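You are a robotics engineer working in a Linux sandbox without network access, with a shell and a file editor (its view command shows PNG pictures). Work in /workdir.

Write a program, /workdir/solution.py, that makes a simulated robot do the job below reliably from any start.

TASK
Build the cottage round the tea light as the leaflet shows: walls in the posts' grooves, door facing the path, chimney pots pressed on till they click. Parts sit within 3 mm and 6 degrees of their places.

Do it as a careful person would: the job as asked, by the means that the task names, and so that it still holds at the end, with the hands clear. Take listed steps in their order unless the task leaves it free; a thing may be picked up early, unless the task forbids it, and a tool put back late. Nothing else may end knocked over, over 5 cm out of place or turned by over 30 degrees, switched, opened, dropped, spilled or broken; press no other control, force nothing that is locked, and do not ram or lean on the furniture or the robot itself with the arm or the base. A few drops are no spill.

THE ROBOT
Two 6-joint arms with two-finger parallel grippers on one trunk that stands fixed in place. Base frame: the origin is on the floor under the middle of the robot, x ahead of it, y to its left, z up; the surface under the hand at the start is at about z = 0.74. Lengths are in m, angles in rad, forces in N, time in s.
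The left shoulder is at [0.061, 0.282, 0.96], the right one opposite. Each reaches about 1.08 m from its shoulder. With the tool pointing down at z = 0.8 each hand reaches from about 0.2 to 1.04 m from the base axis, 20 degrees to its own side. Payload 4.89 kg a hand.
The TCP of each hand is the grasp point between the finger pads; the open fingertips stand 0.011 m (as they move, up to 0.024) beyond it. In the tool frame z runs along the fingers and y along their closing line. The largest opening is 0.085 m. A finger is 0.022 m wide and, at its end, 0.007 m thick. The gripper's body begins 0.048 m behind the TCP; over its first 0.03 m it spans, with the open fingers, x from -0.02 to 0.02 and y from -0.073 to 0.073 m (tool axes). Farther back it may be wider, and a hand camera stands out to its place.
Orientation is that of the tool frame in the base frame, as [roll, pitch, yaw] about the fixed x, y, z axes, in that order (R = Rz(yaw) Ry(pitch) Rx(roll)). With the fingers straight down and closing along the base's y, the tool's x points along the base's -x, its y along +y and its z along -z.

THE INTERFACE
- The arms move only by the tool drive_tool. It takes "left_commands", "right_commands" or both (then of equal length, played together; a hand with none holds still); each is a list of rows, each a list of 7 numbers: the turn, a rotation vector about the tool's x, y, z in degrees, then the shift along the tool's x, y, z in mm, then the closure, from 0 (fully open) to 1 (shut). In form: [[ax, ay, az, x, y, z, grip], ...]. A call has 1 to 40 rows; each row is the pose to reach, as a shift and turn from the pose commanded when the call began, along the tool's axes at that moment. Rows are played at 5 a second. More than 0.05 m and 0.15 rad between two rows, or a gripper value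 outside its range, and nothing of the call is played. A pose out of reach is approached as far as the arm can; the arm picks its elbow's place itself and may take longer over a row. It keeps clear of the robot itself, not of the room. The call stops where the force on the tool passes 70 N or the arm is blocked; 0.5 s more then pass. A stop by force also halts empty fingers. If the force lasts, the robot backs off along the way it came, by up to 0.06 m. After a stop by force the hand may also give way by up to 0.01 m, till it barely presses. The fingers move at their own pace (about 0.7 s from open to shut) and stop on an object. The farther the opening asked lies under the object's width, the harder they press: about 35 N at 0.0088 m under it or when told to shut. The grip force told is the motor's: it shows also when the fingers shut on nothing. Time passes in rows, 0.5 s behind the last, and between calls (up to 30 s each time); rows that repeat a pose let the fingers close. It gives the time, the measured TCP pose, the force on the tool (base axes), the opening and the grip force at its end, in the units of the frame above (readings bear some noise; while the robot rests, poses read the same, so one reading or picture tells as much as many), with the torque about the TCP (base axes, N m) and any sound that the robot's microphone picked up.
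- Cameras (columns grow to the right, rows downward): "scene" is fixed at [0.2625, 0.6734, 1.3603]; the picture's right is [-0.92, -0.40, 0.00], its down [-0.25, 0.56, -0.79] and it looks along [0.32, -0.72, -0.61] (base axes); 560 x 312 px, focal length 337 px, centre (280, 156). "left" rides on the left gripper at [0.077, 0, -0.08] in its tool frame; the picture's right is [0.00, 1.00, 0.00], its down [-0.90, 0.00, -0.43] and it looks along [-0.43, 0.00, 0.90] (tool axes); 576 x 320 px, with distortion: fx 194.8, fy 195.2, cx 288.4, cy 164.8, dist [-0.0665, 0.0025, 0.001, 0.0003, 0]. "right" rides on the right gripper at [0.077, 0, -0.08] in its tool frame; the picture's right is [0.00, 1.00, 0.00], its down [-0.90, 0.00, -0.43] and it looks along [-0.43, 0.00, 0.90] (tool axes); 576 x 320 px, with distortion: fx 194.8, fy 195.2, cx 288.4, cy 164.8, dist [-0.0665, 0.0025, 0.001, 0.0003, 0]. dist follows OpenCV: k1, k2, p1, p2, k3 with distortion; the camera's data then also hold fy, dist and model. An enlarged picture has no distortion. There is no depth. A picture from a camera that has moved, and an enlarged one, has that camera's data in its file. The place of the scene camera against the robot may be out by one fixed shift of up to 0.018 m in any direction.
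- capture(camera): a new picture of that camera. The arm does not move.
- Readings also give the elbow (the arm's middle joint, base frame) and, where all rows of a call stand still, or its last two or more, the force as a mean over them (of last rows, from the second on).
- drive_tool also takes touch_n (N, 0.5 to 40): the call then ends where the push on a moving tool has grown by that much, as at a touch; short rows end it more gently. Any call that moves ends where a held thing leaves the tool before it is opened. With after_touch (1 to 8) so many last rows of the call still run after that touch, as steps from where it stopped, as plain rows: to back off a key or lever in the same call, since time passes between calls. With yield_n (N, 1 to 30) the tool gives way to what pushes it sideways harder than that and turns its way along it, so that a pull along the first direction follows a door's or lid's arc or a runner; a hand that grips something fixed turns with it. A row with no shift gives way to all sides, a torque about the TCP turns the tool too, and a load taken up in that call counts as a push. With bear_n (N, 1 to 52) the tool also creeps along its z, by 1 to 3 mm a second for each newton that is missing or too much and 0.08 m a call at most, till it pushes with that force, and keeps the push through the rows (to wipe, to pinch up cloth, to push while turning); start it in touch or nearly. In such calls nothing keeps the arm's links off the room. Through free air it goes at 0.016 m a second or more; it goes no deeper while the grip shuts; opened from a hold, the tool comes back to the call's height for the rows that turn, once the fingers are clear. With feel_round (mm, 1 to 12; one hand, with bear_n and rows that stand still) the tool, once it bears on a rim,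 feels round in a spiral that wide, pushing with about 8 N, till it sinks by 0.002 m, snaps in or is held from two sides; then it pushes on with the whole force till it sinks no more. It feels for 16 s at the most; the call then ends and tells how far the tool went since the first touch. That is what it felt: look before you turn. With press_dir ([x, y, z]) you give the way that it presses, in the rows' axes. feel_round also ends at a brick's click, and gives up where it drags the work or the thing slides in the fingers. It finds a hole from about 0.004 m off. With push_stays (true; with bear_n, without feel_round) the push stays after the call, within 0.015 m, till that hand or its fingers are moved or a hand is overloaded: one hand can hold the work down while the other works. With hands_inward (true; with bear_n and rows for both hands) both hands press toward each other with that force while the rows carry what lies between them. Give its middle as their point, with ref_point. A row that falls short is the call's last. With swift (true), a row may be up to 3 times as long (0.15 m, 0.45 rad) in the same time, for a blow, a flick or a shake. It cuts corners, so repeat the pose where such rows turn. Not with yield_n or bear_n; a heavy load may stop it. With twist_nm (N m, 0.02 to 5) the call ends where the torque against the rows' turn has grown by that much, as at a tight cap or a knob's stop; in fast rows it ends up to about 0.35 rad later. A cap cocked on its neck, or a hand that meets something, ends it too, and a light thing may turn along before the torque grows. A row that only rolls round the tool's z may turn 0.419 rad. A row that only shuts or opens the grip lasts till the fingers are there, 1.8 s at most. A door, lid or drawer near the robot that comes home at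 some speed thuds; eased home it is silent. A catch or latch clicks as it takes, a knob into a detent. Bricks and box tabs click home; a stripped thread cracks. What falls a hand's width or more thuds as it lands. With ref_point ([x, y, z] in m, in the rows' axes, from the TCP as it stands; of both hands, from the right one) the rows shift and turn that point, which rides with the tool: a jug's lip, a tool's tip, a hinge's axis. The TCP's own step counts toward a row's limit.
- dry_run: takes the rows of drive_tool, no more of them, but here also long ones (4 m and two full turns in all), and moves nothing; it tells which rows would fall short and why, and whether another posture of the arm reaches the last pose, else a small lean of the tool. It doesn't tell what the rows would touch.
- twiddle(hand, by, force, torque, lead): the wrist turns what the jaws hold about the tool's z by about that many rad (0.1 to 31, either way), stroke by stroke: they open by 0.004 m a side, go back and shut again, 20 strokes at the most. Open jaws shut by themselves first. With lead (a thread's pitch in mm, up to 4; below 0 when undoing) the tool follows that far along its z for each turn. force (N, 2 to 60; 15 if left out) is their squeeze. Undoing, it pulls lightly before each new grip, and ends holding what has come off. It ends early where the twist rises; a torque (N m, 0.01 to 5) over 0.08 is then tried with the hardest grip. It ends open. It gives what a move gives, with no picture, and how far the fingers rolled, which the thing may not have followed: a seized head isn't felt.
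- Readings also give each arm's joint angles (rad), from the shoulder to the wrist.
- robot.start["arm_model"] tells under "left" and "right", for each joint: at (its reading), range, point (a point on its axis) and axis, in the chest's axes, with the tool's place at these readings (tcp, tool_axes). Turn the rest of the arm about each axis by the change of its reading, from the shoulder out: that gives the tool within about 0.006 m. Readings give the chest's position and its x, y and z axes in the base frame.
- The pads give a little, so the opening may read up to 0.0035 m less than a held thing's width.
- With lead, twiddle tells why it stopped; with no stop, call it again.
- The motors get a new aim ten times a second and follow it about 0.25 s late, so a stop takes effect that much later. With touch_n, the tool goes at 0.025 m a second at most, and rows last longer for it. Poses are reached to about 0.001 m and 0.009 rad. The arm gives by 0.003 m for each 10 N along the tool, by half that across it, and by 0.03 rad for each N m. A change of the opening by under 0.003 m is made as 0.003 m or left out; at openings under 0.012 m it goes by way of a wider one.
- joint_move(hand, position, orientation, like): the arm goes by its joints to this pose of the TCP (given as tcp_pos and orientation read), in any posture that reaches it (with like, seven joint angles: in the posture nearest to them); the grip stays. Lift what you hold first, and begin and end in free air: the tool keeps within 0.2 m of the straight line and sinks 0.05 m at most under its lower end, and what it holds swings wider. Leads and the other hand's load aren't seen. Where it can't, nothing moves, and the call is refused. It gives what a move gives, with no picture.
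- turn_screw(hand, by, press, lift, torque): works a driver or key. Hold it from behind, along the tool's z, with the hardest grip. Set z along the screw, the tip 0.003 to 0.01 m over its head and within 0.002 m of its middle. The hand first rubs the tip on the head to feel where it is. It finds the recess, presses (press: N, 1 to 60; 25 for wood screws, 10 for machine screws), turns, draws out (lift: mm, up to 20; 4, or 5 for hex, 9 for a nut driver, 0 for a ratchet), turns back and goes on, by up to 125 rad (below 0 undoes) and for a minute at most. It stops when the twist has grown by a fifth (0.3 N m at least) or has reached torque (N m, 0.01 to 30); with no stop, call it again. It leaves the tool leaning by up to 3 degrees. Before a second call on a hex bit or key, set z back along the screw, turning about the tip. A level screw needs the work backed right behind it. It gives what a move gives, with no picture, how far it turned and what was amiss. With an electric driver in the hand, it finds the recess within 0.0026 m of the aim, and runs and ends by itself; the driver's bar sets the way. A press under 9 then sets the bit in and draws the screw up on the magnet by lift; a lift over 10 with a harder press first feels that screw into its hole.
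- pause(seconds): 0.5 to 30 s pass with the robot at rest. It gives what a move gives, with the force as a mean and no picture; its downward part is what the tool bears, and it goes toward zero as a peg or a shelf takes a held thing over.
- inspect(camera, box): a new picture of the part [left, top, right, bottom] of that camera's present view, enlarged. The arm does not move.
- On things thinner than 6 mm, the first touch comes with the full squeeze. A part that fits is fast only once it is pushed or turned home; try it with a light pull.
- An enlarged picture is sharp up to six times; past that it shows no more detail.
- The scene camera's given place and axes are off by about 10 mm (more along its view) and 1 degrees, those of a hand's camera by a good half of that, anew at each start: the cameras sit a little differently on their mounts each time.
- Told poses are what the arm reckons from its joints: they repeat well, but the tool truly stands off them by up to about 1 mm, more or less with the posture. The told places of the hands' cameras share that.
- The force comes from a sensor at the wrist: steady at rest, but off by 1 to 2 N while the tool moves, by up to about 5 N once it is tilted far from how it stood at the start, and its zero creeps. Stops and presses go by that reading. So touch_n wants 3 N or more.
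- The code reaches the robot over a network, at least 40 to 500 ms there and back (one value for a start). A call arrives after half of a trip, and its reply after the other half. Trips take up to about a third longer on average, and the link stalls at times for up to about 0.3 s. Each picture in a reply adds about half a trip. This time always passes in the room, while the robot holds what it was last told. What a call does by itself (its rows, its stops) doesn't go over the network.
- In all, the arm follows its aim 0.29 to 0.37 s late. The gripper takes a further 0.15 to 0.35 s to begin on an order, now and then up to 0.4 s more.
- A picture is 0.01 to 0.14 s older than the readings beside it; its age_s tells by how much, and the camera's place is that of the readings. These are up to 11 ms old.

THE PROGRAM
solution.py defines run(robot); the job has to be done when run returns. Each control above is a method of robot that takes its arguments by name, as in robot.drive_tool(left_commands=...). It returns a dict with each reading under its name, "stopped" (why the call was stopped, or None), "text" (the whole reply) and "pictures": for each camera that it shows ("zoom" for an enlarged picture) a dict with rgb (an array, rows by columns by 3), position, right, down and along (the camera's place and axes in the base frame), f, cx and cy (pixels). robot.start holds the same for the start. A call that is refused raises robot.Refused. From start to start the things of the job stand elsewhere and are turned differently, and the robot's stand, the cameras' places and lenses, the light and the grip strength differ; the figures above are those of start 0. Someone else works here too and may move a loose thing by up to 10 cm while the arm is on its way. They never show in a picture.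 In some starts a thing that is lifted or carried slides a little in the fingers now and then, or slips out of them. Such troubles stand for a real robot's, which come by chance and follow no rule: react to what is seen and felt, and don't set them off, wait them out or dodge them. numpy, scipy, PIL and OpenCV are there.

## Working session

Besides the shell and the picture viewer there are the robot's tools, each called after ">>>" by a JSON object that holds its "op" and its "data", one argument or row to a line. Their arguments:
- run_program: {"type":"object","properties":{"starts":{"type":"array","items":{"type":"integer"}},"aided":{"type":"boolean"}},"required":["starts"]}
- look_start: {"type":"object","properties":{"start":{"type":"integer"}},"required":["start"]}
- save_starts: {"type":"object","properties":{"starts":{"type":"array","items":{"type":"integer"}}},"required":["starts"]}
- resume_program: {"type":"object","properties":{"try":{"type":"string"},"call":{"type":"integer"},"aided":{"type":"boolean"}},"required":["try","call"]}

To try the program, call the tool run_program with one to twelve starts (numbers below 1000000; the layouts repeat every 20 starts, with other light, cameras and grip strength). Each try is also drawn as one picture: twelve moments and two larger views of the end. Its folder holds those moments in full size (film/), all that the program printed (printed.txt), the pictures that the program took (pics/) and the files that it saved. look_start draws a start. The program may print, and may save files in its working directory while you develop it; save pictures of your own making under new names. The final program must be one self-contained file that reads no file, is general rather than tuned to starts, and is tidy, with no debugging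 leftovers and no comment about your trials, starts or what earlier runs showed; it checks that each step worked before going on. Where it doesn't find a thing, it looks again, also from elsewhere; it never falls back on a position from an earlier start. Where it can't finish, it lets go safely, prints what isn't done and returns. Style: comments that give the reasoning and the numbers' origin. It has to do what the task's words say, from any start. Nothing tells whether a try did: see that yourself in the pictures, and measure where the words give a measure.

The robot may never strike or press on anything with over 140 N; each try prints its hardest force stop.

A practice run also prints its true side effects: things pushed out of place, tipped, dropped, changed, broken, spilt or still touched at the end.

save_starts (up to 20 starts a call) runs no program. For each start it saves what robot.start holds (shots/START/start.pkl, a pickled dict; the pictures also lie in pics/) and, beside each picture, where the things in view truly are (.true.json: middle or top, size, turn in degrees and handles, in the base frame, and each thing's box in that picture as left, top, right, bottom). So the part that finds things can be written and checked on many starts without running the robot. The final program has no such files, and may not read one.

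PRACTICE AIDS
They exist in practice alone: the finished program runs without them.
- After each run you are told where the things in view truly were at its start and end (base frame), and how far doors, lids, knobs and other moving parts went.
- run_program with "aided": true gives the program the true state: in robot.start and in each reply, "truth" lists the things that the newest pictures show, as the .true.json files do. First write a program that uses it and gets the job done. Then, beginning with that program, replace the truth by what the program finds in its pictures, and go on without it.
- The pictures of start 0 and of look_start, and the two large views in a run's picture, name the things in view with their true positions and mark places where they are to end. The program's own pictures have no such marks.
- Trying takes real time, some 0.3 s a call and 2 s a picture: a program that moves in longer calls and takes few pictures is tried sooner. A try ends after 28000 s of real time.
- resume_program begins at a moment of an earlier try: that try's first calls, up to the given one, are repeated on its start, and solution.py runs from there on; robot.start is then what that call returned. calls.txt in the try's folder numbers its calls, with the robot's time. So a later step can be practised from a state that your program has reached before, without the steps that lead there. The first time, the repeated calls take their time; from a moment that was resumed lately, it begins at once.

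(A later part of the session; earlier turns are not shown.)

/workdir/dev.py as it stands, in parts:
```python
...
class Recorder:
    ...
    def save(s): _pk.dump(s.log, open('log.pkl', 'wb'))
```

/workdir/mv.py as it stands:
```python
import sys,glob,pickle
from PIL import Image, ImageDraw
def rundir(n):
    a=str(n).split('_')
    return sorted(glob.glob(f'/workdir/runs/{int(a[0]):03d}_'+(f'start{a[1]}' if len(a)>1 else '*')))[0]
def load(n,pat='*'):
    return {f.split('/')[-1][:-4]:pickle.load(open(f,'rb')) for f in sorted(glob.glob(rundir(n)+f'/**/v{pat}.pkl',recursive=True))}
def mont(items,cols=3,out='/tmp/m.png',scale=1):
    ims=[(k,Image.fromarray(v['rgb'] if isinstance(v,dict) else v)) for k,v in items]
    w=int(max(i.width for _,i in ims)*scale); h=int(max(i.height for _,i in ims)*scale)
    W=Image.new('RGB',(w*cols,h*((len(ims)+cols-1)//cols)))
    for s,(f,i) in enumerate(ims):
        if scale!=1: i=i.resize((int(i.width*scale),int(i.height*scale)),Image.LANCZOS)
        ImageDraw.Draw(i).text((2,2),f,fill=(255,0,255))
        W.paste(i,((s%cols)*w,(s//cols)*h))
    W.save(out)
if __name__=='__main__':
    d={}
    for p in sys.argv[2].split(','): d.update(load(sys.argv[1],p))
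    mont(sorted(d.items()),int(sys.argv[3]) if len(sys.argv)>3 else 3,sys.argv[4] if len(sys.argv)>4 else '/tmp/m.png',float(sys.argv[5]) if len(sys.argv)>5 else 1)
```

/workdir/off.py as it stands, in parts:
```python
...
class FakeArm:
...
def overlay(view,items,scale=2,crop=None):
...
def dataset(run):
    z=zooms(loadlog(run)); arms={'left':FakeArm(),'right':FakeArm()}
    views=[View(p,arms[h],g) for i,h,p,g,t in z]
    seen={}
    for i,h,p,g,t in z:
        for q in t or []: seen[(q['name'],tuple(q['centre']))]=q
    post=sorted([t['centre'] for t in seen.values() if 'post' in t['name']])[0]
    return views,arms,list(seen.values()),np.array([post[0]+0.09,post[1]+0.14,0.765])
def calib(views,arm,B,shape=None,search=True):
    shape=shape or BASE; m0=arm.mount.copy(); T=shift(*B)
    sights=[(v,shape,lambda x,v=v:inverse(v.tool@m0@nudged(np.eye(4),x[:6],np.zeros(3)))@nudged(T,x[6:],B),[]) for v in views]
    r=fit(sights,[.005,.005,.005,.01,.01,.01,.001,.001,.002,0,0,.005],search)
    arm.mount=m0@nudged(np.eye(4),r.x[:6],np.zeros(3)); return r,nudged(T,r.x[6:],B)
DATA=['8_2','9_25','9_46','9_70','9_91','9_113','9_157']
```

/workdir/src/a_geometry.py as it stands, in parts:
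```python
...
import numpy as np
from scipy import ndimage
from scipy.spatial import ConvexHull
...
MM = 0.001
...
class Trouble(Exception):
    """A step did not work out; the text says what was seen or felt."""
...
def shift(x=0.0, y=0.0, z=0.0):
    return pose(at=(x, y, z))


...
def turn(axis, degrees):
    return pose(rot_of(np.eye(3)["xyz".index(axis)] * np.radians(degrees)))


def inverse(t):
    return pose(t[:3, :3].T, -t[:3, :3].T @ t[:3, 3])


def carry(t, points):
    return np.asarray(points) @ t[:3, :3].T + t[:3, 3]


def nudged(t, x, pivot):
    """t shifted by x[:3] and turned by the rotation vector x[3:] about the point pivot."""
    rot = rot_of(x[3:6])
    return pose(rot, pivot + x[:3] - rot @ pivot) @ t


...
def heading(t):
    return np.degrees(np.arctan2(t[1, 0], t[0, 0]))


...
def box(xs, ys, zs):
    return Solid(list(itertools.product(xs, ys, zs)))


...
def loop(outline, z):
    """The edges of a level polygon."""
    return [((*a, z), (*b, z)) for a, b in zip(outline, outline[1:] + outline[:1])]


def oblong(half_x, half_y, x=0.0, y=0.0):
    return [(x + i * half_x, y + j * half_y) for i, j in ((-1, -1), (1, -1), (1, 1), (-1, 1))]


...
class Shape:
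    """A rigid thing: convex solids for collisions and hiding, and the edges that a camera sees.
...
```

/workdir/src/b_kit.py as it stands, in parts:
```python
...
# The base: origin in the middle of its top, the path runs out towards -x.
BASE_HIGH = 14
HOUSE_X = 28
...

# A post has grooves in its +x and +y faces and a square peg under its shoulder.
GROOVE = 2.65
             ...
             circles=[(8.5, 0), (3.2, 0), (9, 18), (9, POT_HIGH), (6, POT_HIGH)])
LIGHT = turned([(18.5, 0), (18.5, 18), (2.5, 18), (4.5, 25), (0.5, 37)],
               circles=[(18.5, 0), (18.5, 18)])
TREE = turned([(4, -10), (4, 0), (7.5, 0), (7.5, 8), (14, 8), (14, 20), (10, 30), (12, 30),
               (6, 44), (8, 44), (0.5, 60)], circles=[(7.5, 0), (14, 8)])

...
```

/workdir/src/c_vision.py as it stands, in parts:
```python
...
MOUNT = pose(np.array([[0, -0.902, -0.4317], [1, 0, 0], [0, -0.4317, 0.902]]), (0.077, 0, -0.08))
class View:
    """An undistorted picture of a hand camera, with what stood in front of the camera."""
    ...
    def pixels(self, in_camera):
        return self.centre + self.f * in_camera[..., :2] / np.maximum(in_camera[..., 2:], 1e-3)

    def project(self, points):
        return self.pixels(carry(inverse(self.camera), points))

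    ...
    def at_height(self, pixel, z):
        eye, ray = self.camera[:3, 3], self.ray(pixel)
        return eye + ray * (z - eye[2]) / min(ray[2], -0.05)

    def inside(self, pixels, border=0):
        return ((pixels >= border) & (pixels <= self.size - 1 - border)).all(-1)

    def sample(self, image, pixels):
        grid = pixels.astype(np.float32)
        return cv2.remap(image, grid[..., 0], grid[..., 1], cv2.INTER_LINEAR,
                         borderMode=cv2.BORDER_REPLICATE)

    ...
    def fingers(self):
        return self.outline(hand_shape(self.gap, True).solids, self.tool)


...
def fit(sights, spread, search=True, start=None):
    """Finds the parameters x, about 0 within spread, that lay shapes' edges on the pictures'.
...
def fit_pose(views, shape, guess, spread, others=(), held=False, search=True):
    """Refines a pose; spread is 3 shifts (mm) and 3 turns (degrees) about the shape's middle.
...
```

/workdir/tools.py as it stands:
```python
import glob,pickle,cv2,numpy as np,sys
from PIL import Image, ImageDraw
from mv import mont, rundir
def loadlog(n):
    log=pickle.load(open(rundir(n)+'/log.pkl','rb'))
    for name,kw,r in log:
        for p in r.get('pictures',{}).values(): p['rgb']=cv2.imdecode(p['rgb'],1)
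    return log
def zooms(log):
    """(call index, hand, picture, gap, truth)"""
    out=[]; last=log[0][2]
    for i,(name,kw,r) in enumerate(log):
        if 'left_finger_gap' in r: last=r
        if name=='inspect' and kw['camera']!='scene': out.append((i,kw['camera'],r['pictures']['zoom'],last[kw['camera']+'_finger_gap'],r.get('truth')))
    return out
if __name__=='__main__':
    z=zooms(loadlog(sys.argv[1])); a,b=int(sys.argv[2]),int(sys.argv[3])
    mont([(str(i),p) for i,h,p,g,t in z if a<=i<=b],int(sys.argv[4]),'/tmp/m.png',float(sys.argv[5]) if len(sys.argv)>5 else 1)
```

View /tmp/m.png

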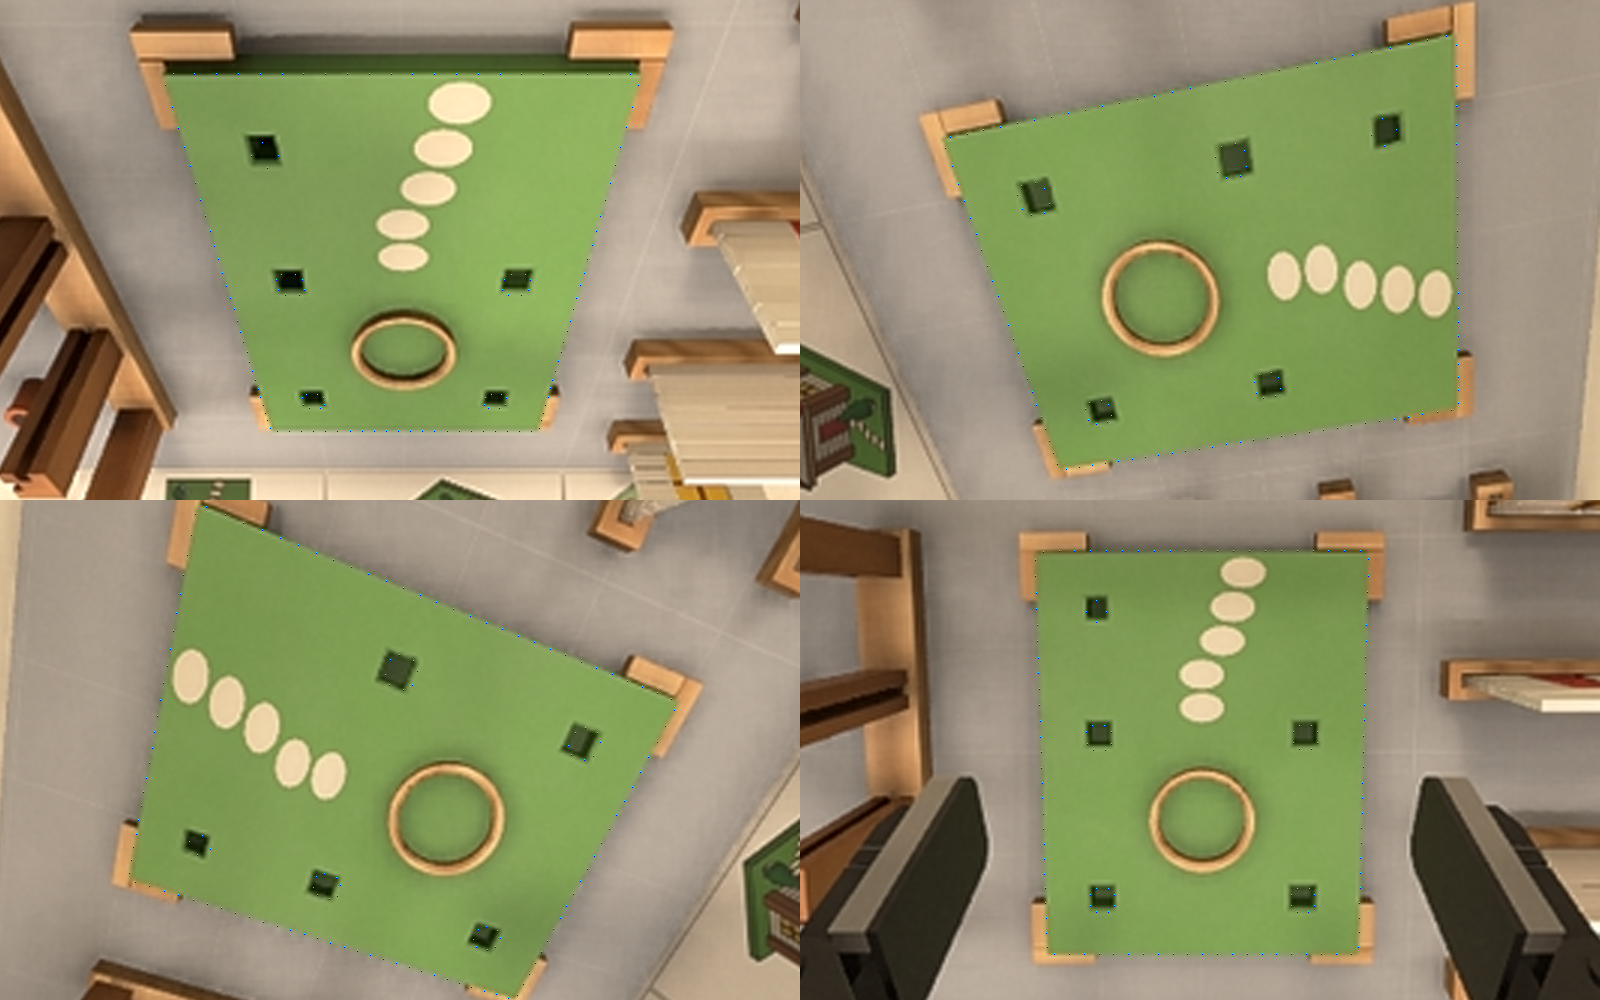

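```bash
cd /workdir; cat > t2.py <<'EOF'
from off import *
d=load(4); arm=FakeArm()
V={k:View(p,arm,0.085) for k,p in d.items() if '_z' in k}
cal=[v for k,v in V.items() if 'cal' in k or 'hole' in k or 'ring' in k]
B=np.array([0.62,0.01,0.765])
r,T=calib(cal[:8],arm,B); r,T=calib(cal[:8],arm,B); print(r.x*1000,r.support)
dummy=[box((-1,1),(-1,1),(-30,-29))]
def S(**k):
    s=Shape(dummy,**k); s.middle=np.zeros(3); s.radius=0.02; s.corners=np.array(list(itertools.product((-.01,.01),repeat=3))); return s
sc=lambda a,b,c:np.diag([a,b,c,1.])
m0=arm.mount.copy()
def cam(v,x): return inverse(v.tool@m0@nudged(np.eye(4),x[:6],np.zeros(3)))@nudged(T,x[6:12],B)
plate=S(lines=loop(oblong(92,72),0)); plate.radius=0.12
hole=S(lines=loop(oblong(5.4,5.4),0)); th=S(lines=loop(oblong(4.5,4.5),0))
sights=[]
for v in cal:
    sights.append((v,plate,lambda x,v=v:cam(v,x)@sc(1+x[12],1+x[13],1),[]))
    for a,b in SOCKETS: sights.append((v,hole,lambda x,v=v,a=a,b=b:cam(v,x)@shift(a*MM+x[14]+np.sign(a-28)*x[15],b*MM+np.sign(b)*x[16],x[17]-.0013)@sc(1+x[18],1+x[18],1),[]))
    sights.append((v,th,lambda x,v=v:cam(v,x)@shift(-.066+x[19],-.046+x[20],x[17]-.0013)@sc(1+x[21],1+x[21],1),[]))
r=fit(sights,[.002]*3+[.005]*3+[.002]*3+[0,0,.005]+[.0,.0,.001,.001,.001,.001,.1,.001,.001,.1],False)
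print(r.x*1000,r.support); print('hole',5.4*(1+r.x[18]),'tree',4.5*(1+r.x[21]),'z',r.x[17]*1000-1.3)
arm.mount=m0@nudged(np.eye(4),r.x[:6],np.zeros(3)); T=nudged(T,r.x[6:12],B); print(T[:3,3]*1000)
pickle.dump(arm.mount,open('mount_s0_right.pkl','wb'))
def ortho(v,T,w,h,s,ez=None):
    a=np.arange(-w*s,w*s)/s/1000; b=np.arange(h[1]*s,h[0]*s,-1)/s/1000
    A,Bb=np.meshgrid(a,b); P=carry(T,np.c_[A.ravel(),Bb.ravel(),0*A.ravel()])
    im=v.sample(v.rgb,v.project(P).reshape(*A.shape,2)).astype(np.uint8)
    for k in range(-w//5*5,w+1,5):
        x=int((k+w)*s); im[:,max(x,0):max(x,0)+1]=(0,160,255); cv2.putText(im,str(k),(x+2,22),0,0.4,(255,0,255),1)
    for k in range(h[0]//5*5,h[1]+1,5):
        y=int((h[1]-k)*s); im[max(y,0):max(y,0)+1]=(0,160,255); cv2.putText(im,str(k),(2,y-2),0,0.4,(255,0,255),1)
    return im
ims=[('ring',ortho(V['v022_ring_z5'],T@shift(.028,0,.006),25,(-25,25),10))]
for k,shape,g,sp in (('v024_tree_z2.5',TREE,[0.466,-0.346,0.761],2),('v026_pot_z6',POT,[0.531,-0.209,0.751],2),('v028_tea_z5',LIGHT,[0.729,-0.184,0.751],2)):
    r=fit_pose([V[k]],shape,shift(*g),[1,1,0,0,0,0]); print(k,r.x*1000,r.support)
    ims.append((k,overlay(V[k],[(shape,r.pose)],3 if 'tree' in k else 2,(500,500))))
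d5=load(5); la=FakeArm(); v=View(d5['v029_tree_z4'],la,0.085)
ims.append(('tree',ortho(v,shift(0.551-0.0015,-0.0994,1.08-0.034)@turn('x',90),25,(-20,30),10)))
v=View(d5['v027_tree_own_z2'],arm,0.028); g=shift(0.551,-0.0994,1.0799-0.034)
r=fit_pose([v],TREE,g,[1,1,0.5,0,0,0]); ims.append(('own',overlay(v,[(TREE,r.pose)],2,(500,500))))
mont(ims,3)
EOF
python3 t2.py
```

```text
[-0.021 -0.014  0.03  -0.037  0.099 -0.717  2.349  0.544  0.568  0.     0.     5.542] 0.7777159391013975
[  0.412  -1.053   0.5    -3.902  -1.499  -0.228   0.087   0.002  -0.349   0.      0.      0.278   0.      0.     -2.233  -0.52   -0.117   1.427   1.786
  -1.121   0.385 -41.137] 0.8174507190811059
hole 5.40964557438425 tree 4.314881254049003 z 0.1273957824255052
[622.437  10.546 765.219]
v024_tree_z2.5 [ 2.328 -0.591  0.     0.     0.     0.   ] 0.6520308565335715
v026_pot_z6 [ 2.115 -0.94   0.     0.     0.     0.   ] 0.6452695784713179
v028_tea_z5 [2.538 0.746 0.    0.    0.    0.   ] 0.7152552135757391
```

View /tmp/m.png

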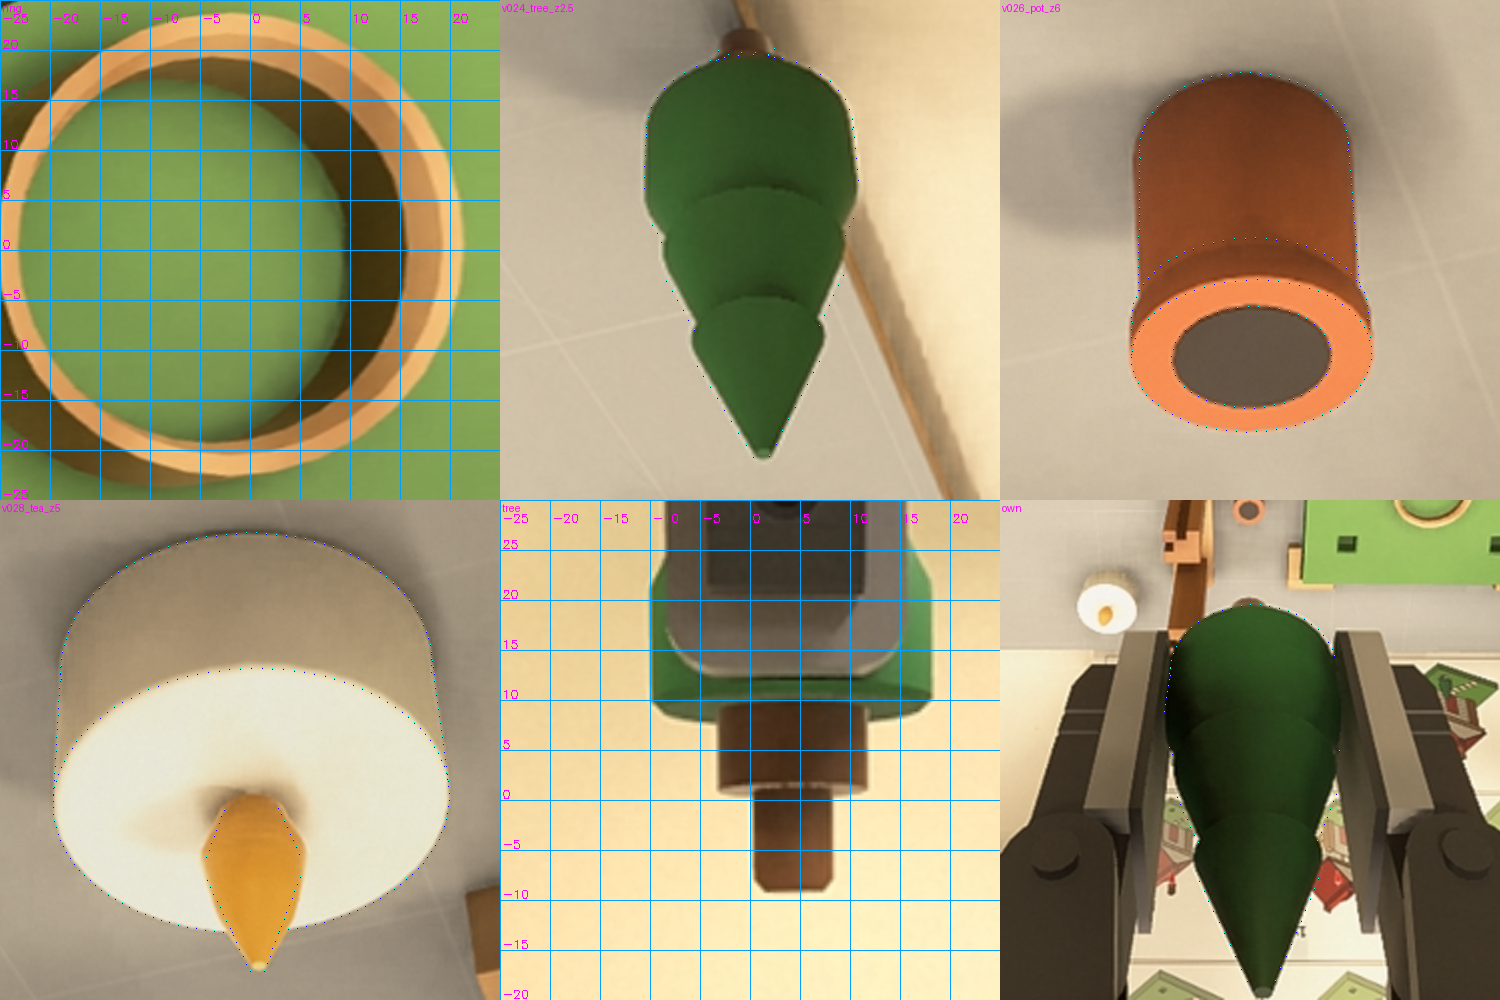

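```bash
cd /workdir; python3 - <<'EOF'
s=open('t2.py').read()
s=s.replace("r,T=calib(cal[:8],arm,B); r,T=calib(cal[:8],arm,B); print(r.x*1000,r.support)","x=np.load('cal_s0_right.npy'); arm.mount=arm.mount@nudged(np.eye(4),x,np.zeros(3)); T=shift(0.6202,0.0105,0.766)")
s=s.replace("[.0,.0,.001,.001,.001,.001,.1,.001,.001,.1]","[.01,.01,.001,.001,.001,.001,.1,.001,.001,.1]")
s=s[:s.index("ims=[('ring'")]
s+='''
ims=[('ring',ortho(V['v022_ring_z5'],T@shift(.028,0,.006),25,(-25,25),10)),('hole',ortho(V['v018_hole_z6'],T@shift(-.01,-.046,0),10,(-10,10),25)),('tree',ortho(V['v020_hole_z6'],T@shift(-.066,-.046,0),10,(-10,10),25))]
mont(ims,3)
im=ortho(V['v002_cal_z1.5'],T,105,(-85,85),6); mont([('',im)],1,'/tmp/m2.png')
'''
open('t2.py','w').write(s)
EOF
python3 t2.py; python3 -c "
from PIL import Image
a=Image.open('/tmp/m.png');b=Image.open('/tmp/m2.png');W=Image.new('RGB',(1500,1520));W.paste(a,(0,0));W.paste(b,(0,500));W.save('/tmp/m.png')"
```

```text
[  0.885   0.516   0.47    2.324  -3.663   1.455   2.219   0.106  -0.12    0.      0.     -0.013  -3.241  -3.463  -1.982   0.097  -0.009   0.06  -24.937
  -2.13    0.103 -33.382] 0.871509389605002
hole 5.265340548684108 tree 4.34978010444527 z -1.2395141995578725
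[622.419  10.606 765.88 ]
```

View /tmp/m.png

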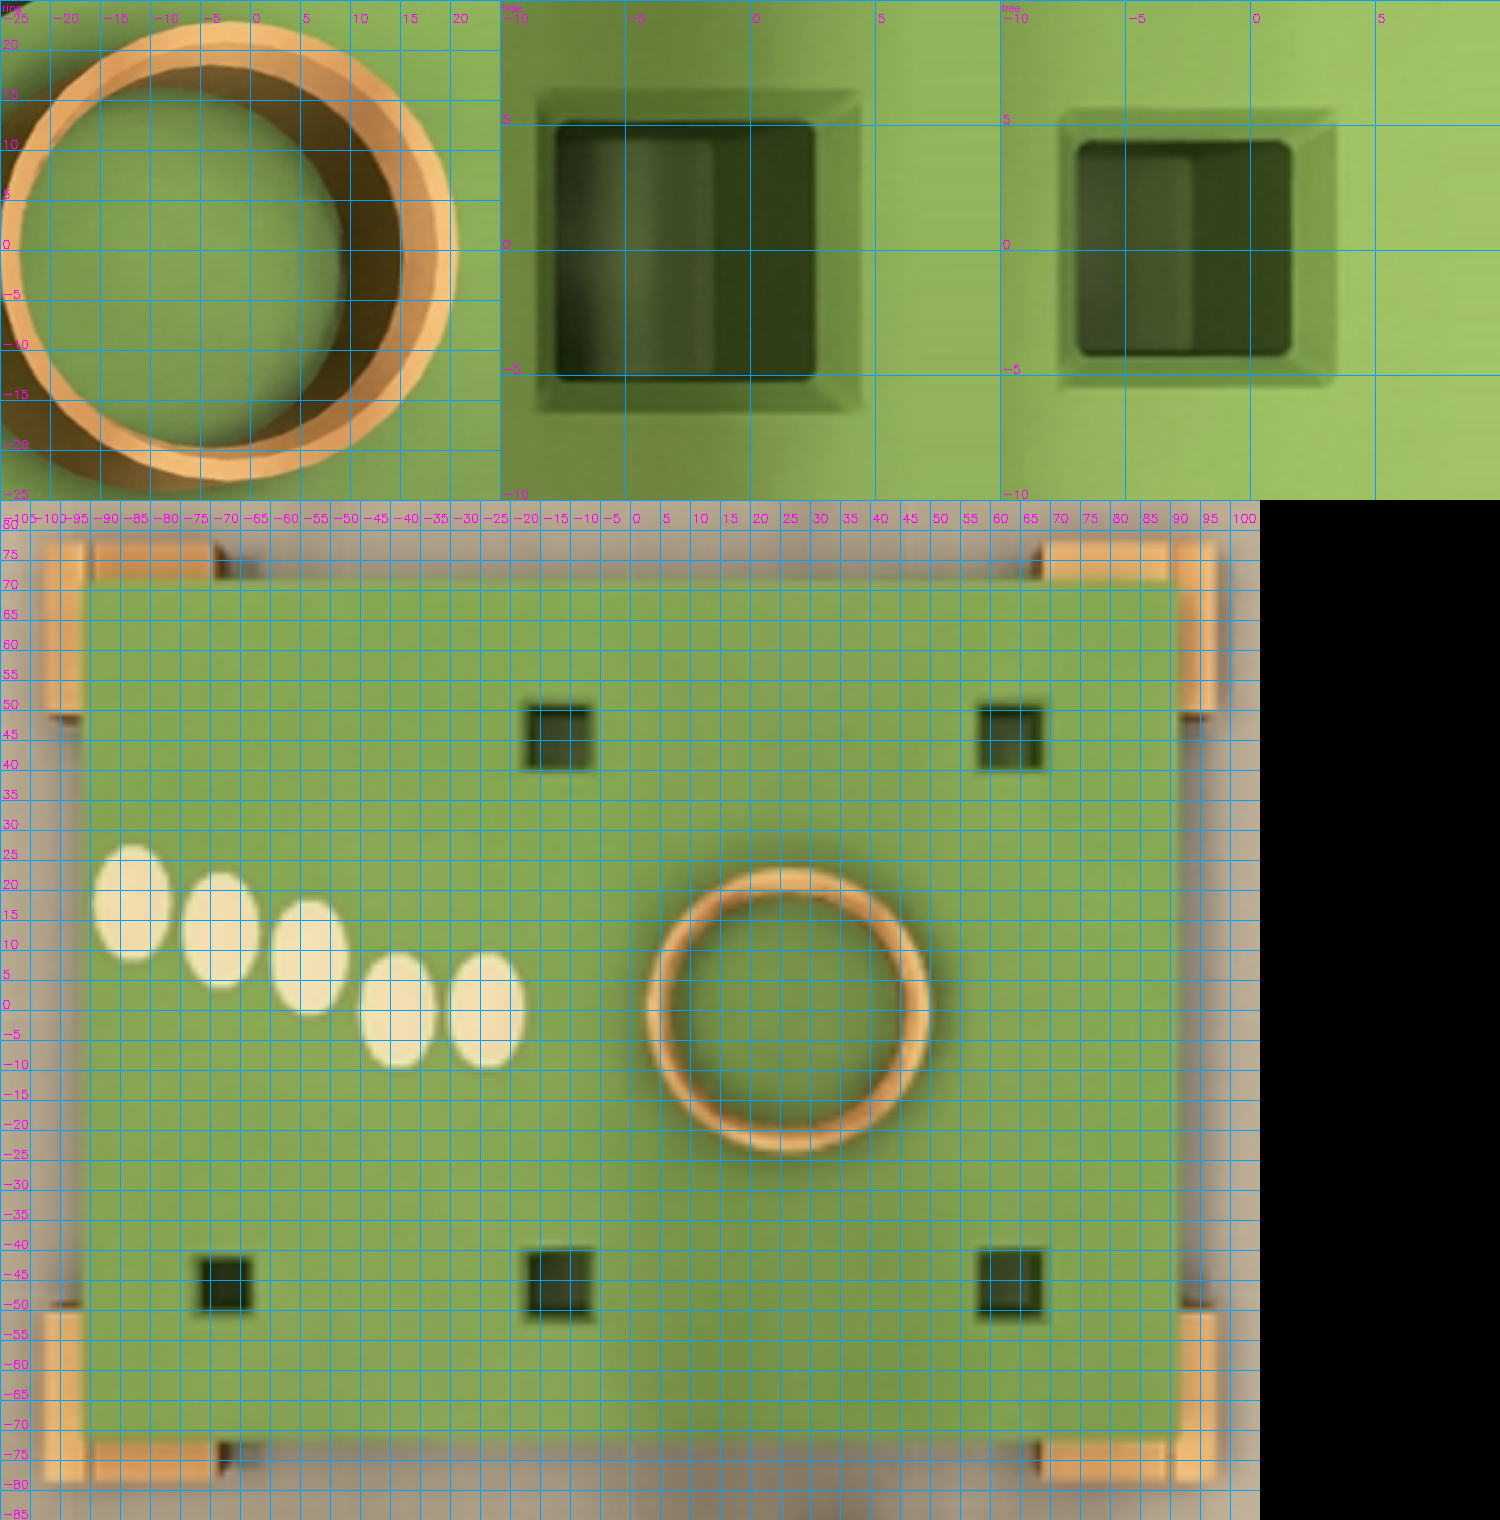

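```bash
cd /workdir; python3 - <<'EOF'
s=open('src/b_kit.py').read()
a=s.index("BASE_HIGH = 14"); b=s.index("# A post has")
s=s[:a]+'''BASE_HIGH = 15
HOUSE_X = 26
SOCKETS = [(HOUSE_X + 38 * i, 46 * j) for i in (1, -1) for j in (1, -1)]
TREE_SOCKET = (-68, -46)
# The sockets' dark mouths lie 1.2 mm down, under a chamfer.
BASE = Shape([box((-91.7, 91.7), (-71.7, 71.7), (-BASE_HIGH, -1.5))],
             lines=loop(oblong(91.7, 71.7), 0) + loop(oblong(4.35, 4.35, *TREE_SOCKET), -1.2)
             + [e for x, y in SOCKETS for e in loop(oblong(5.25, 5.25, x, y), -1.2)])

'''+s[b:]
s=s.replace("(2.5, 18), (4.5, 25), (0.5, 37)]","(2.5, 18), (4.7, 25), (3.4, 31), (0.7, 37)]")
s=s.replace("(14, 20), (10, 30), (12, 30),\n               (6, 44), (8, 44), (0.5, 60)]","(14, 20), (10, 30), (11.5, 30),\n               (6, 44), (7.7, 44), (0.7, 60)]")
open('src/b_kit.py','w').write(s)
s=open('off.py').read()
s=s.replace("post[1]+0.14,0.765]","post[1]+0.14,0.766]")
open('off.py','w').write(s)
EOF
cat >> src/c_vision.py <<'EOF'


# ---------------------------------------------------------------- the base, and the camera's mount

def blobs(mask, least):
    """The connected patches of a mask with at least so many pixels, largest first."""
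    count, labels, stats, _ = cv2.connectedComponentsWithStats(mask.astype(np.uint8))
    order = sorted(range(1, count), key=lambda i: -stats[i, cv2.CC_STAT_AREA])
    return [labels == i for i in order if stats[i, cv2.CC_STAT_AREA] >= least]


def centroid(mask):
    return np.argwhere(mask).mean(0)[::-1]


def lawns(view):
    """Green patches with their holes filled. Warm light leaves no other thing's green over red."""
    r, g, b = np.moveaxis(view.smooth, 2, 0)
    green = ndimage.binary_opening((g > r * 1.02) & (g > b * 1.2) & (g > 25), iterations=1)
    return [ndimage.binary_fill_holes(m) for m in blobs(green, 300)]


def spot_base(view, table_z):
    """The base's rough pose from one picture, or None: a green oblong of its size with a path."""
    z = table_z + (BOARD_HIGH + BASE_HIGH) * MM
    for lawn in lawns(view):
        rim = max(cv2.findContours(lawn.astype(np.uint8), cv2.RETR_EXTERNAL, cv2.CHAIN_APPROX_NONE)[0],
                  key=len)[:, 0]
        ground = np.array([view.at_height(p, z)[:2] for p in rim], np.float32)
        middle, sides, angle = cv2.minAreaRect(ground / np.float32(MM))
        if abs(max(sides) - 187) > 22 or abs(min(sides) - 147) > 20:
            continue
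        whole = cv2.fillConvexPoly(np.zeros(lawn.shape, np.uint8), cv2.convexHull(rim), 1)
        blue = view.smooth[..., 2]
        stones = ndimage.binary_erosion(whole, iterations=2) & (blue > 1.7 * np.median(blue[lawn]))
        if stones.sum() < 0.01 * lawn.sum():
            continue
        t = shift(*np.array(middle) * MM, z) @ turn("z", angle + 90 * (sides[1] > sides[0]))
        path = carry(inverse(t), view.at_height(centroid(stones), z))
        return t if path[0] < 0 else t @ turn("z", 180)
    return None


def calibrate(views, base):
    """Finds how the camera truly sits on the hand, and the base's pose as this arm reckons it.

    The views show the base from differently turned and tilted hands. Only the true mount makes
    them all agree. The sockets' dark spots give the first answer and all edges the final one.
    """
    arm, pivot = views[0].arm, base[:3, 3]
    sockets = np.array([(x, y, -1.2) for x, y in SOCKETS + [TREE_SOCKET]]) * MM
    pairs = []
    for view in views:
        seen = np.zeros(view.rgb.shape[:2], bool)
        for lawn in lawns(view)[:1]:
            green = view.smooth[..., 1]
            seen = ndimage.binary_erosion(lawn, iterations=3) & (green < 0.68 * np.median(green[lawn]))
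        for spot in blobs(seen & ~view.fingers(), 15):
            on_base = carry(inverse(base), view.at_height(centroid(spot), pivot[2]))
            miss = np.linalg.norm(sockets - on_base, axis=1)
            if miss.min() < 25 * MM:
                pairs.append((view, sockets[miss.argmin()], centroid(spot)))
    if len(pairs) < 3 * len(views):
        raise Trouble("too few of the base's sockets show")

    def seen(view, x):
        mount = arm.told_mount @ nudged(np.eye(4), x[:6], np.zeros(3))
        return inverse(view.tool @ mount) @ nudged(base, np.r_[x[6:9], 0, 0, x[9]], pivot)

    # The mount is said to be off by some 6 mm and 0.6 degrees.
    spread = np.array([0.008] * 3 + [0.012] * 3 + [0.02, 0.02, 0.02, 0.1])
    rough = least_squares(
        lambda x: np.concatenate([v.pixels(carry(seen(v, x), p)) - q for v, p, q in pairs] + [x / spread]),
        np.zeros(10), loss="soft_l1", x_scale=spread)
    result = fit([(v, BASE, functools.partial(seen, v), []) for v in views], spread,
                 search=False, start=rough.x)
    if result.support < 0.6:
        raise Trouble("the pictures of the base do not agree")
    arm.mount = arm.told_mount @ nudged(np.eye(4), result.x[:6], np.zeros(3))
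    return nudged(base, np.r_[result.x[6:9], 0, 0, result.x[9]], pivot)
EOF
sed -i 's/^from scipy import ndimage/from scipy import ndimage\nfrom scipy.optimize import least_squares/' src/a_geometry.py
sed -i 's/^BASE_HIGH = 15/BASE_HIGH = 15\nBOARD_HIGH = 11/' src/b_kit.py
cat >> off.py <<'EOF'
def ready(run):
    views,arms,truth,B=dataset(run)
    T0=spot_base(views[0],0.74)
    TR=calibrate(views[1:5],T0); TL=calibrate(views[-8:-4],TR)
    return views,arms,truth,B,TR,TL,T0
EOF
cat > t3.py <<'EOF'
from off import *
for run in DATA:
    views,arms,truth,B,TR,TL,T0=ready(run)
    print(run,'rough',(T0[:3,3]-B)*1000,'%.1f'%heading(T0),'R',(TR[:3,3]-B)*1000,'%.2f'%heading(TR),'L',(TL[:3,3]-B)*1000,'%.2f'%heading(TL),'mounts',*[(a.mount[:3,3]-MOUNT[:3,3])*1000 for a in arms.values()])
    s=''
    for v in views[1:5]+views[-8:-4]:
        T=TR if v.arm is arms['right'] else TL
        r=fit_pose([v],BASE,T,[1,1,0,0,0,.5],search=False); s+=' (%.2f %.2f %.2f s%.2f)'%(r.x[0]*1000,r.x[1]*1000,np.degrees(r.x[5]),r.support)
    print('   ',s)
    s=''
    for v in (views[1],views[4],views[5],views[-8],views[-5]):
        px=v.project(carry(TR,np.array([(x,y,-15) for x in (-120,-60,0,60,120) for y in (-100,100)])*MM)); px=px[v.inside(px,3)]
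        c=np.median(v.sample(v.smooth,px[None])[0],0); s+=' %.0f %.2f %.2f |'%(c[1],c[0]/c[1],c[2]/c[1])
    print('    board',s)
EOF
python3 t3.py
```

```text
8_2 rough [-2.831 -2.478  0.   ] -0.0 R [ 0.34  -1.592 -0.809] -0.07 L [ 0.038 -0.227  0.818] 0.12 mounts [ 1.807  1.306 -9.528] [ 1.341  1.329 -2.412]
     (-0.02 0.07 0.09 s0.93) (0.03 -0.04 -0.04 s0.88) (-0.04 -0.02 0.01 s0.89) (-0.01 0.01 -0.05 s0.89) (-0.02 0.11 -0.01 s0.94) (-0.03 -0.06 0.03 s0.89) (0.10 -0.01 0.01 s0.88) (-0.08 -0.00 -0.01 s0.86)
    board  178 1.09 0.90 | 160 1.09 0.91 | 163 1.09 0.90 | 161 1.09 0.86 | 161 1.09 0.87 |
9_25 rough [-4.727 -6.8    0.   ] -0.4 R [-0.531  1.177 -1.763] -0.08 L [-0.726  0.373  1.171] -0.15 mounts [ 2.826  2.496 -7.818] [ 0.744  2.671 -6.075]
     (0.01 -0.13 0.06 s0.94) (-0.10 0.05 -0.03 s0.87) (0.03 0.08 -0.00 s0.88) (0.05 0.00 -0.04 s0.87) (0.01 -0.06 -0.03 s0.91) (0.01 0.04 0.05 s0.86) (-0.02 0.02 -0.08 s0.86) (0.01 -0.00 0.06 s0.86)
    board  177 1.07 0.89 | 157 1.07 0.88 | 169 1.08 0.87 | 132 1.10 0.89 | 127 1.10 0.88 |
9_46 rough [-3.213 -3.333  0.   ] 0.0 R [ 0.614  0.064 -1.372] 0.51 L [ 0.586 -0.321 -0.838] 0.32 mounts [-3.021 -9.828  6.415] [0.203 2.627 0.423]
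     (0.00 0.02 0.05 s0.93) (-0.09 0.02 -0.05 s0.89) (-0.02 0.09 -0.01 s0.89) (0.10 -0.14 0.03 s0.90) (-0.01 0.14 0.06 s0.91) (0.04 -0.03 0.03 s0.87) (0.06 0.01 -0.08 s0.86) (-0.18 -0.13 0.00 s0.86)
    board  205 1.07 0.89 | 178 1.07 0.89 | 185 1.07 0.88 | 172 1.11 0.86 | 148 1.12 0.86 |
9_70 rough [-1.81  -0.552  0.   ] 0.2 R [-1.396  1.081 -0.639] 0.09 L [-0.641 -0.033  0.961] -0.05 mounts [ 0.334 -4.431 10.535] [-2.036  1.565 13.907]
     (0.01 -0.01 -0.02 s0.93) (-0.02 -0.03 -0.02 s0.89) (-0.03 0.01 -0.00 s0.89) (0.07 0.01 0.05 s0.87) (-0.03 -0.11 0.01 s0.92) (0.05 0.04 -0.00 s0.87) (-0.03 0.05 -0.03 s0.87) (0.00 0.01 -0.00 s0.86)
    board  156 1.08 0.87 | 147 1.08 0.88 | 164 1.09 0.88 | 157 1.13 0.83 | 156 1.13 0.85 |
9_91 rough [-6.487  0.517  0.   ] -0.7 R [-0.641  2.027 -0.868] 0.02 L [-1.307  0.237 -0.727] 0.27 mounts [-0.643 -3.592  3.611] [-2.336 -0.9   -3.448]
     (0.01 -0.04 -0.00 s0.92) (-0.05 -0.02 -0.06 s0.87) (-0.01 0.06 0.05 s0.87) (0.08 -0.01 0.03 s0.89) (-0.00 0.17 0.00 s0.94) (-0.04 -0.06 -0.01 s0.88) (0.08 -0.05 0.03 s0.88) (-0.07 -0.05 0.01 s0.88)
    board  188 1.07 0.88 | 191 1.06 0.88 | 204 1.08 0.88 | 189 1.10 0.87 | 179 1.10 0.87 |
9_113 rough [-2.351 -9.456  0.   ] -0.5 R [-1.496 -0.477 -1.436] -0.08 L [-0.018 -0.127  1.119] -0.08 mounts [ 1.455 -5.669  0.291] [  2.759   0.061 -11.672]
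     (-0.03 0.07 0.04 s0.93) (0.08 -0.01 -0.05 s0.89) (0.02 -0.01 0.02 s0.88) (-0.04 -0.04 0.02 s0.88) (-0.03 -0.12 0.00 s0.94) (0.08 0.04 -0.01 s0.88) (-0.02 0.04 -0.04 s0.87) (-0.03 0.01 0.03 s0.88)
    board  160 1.14 0.85 | 149 1.14 0.85 | 144 1.16 0.85 | 158 1.09 0.86 | 168 1.08 0.86 |
9_157 rough [-9.954 -7.359  0.   ] -0.3 R [-1.106 -0.496 -0.495] 0.13 L [-0.34  -0.537  0.274] -0.09 mounts [-0.491 -1.035 -3.963] [-2.417  2.586 -1.843]
     (0.02 -0.03 0.01 s0.94) (-0.05 -0.01 -0.02 s0.88) (-0.03 0.04 -0.02 s0.89) (0.10 -0.00 0.05 s0.85) (-0.03 0.01 0.07 s0.93) (0.03 -0.02 -0.03 s0.88) (0.05 0.00 -0.05 s0.87) (-0.05 0.00 0.02 s0.87)
    board  183 1.13 0.86 | 163 1.13 0.86 | 170 1.13 0.86 | 184 1.02 0.90 | 191 1.02 0.91 |
```

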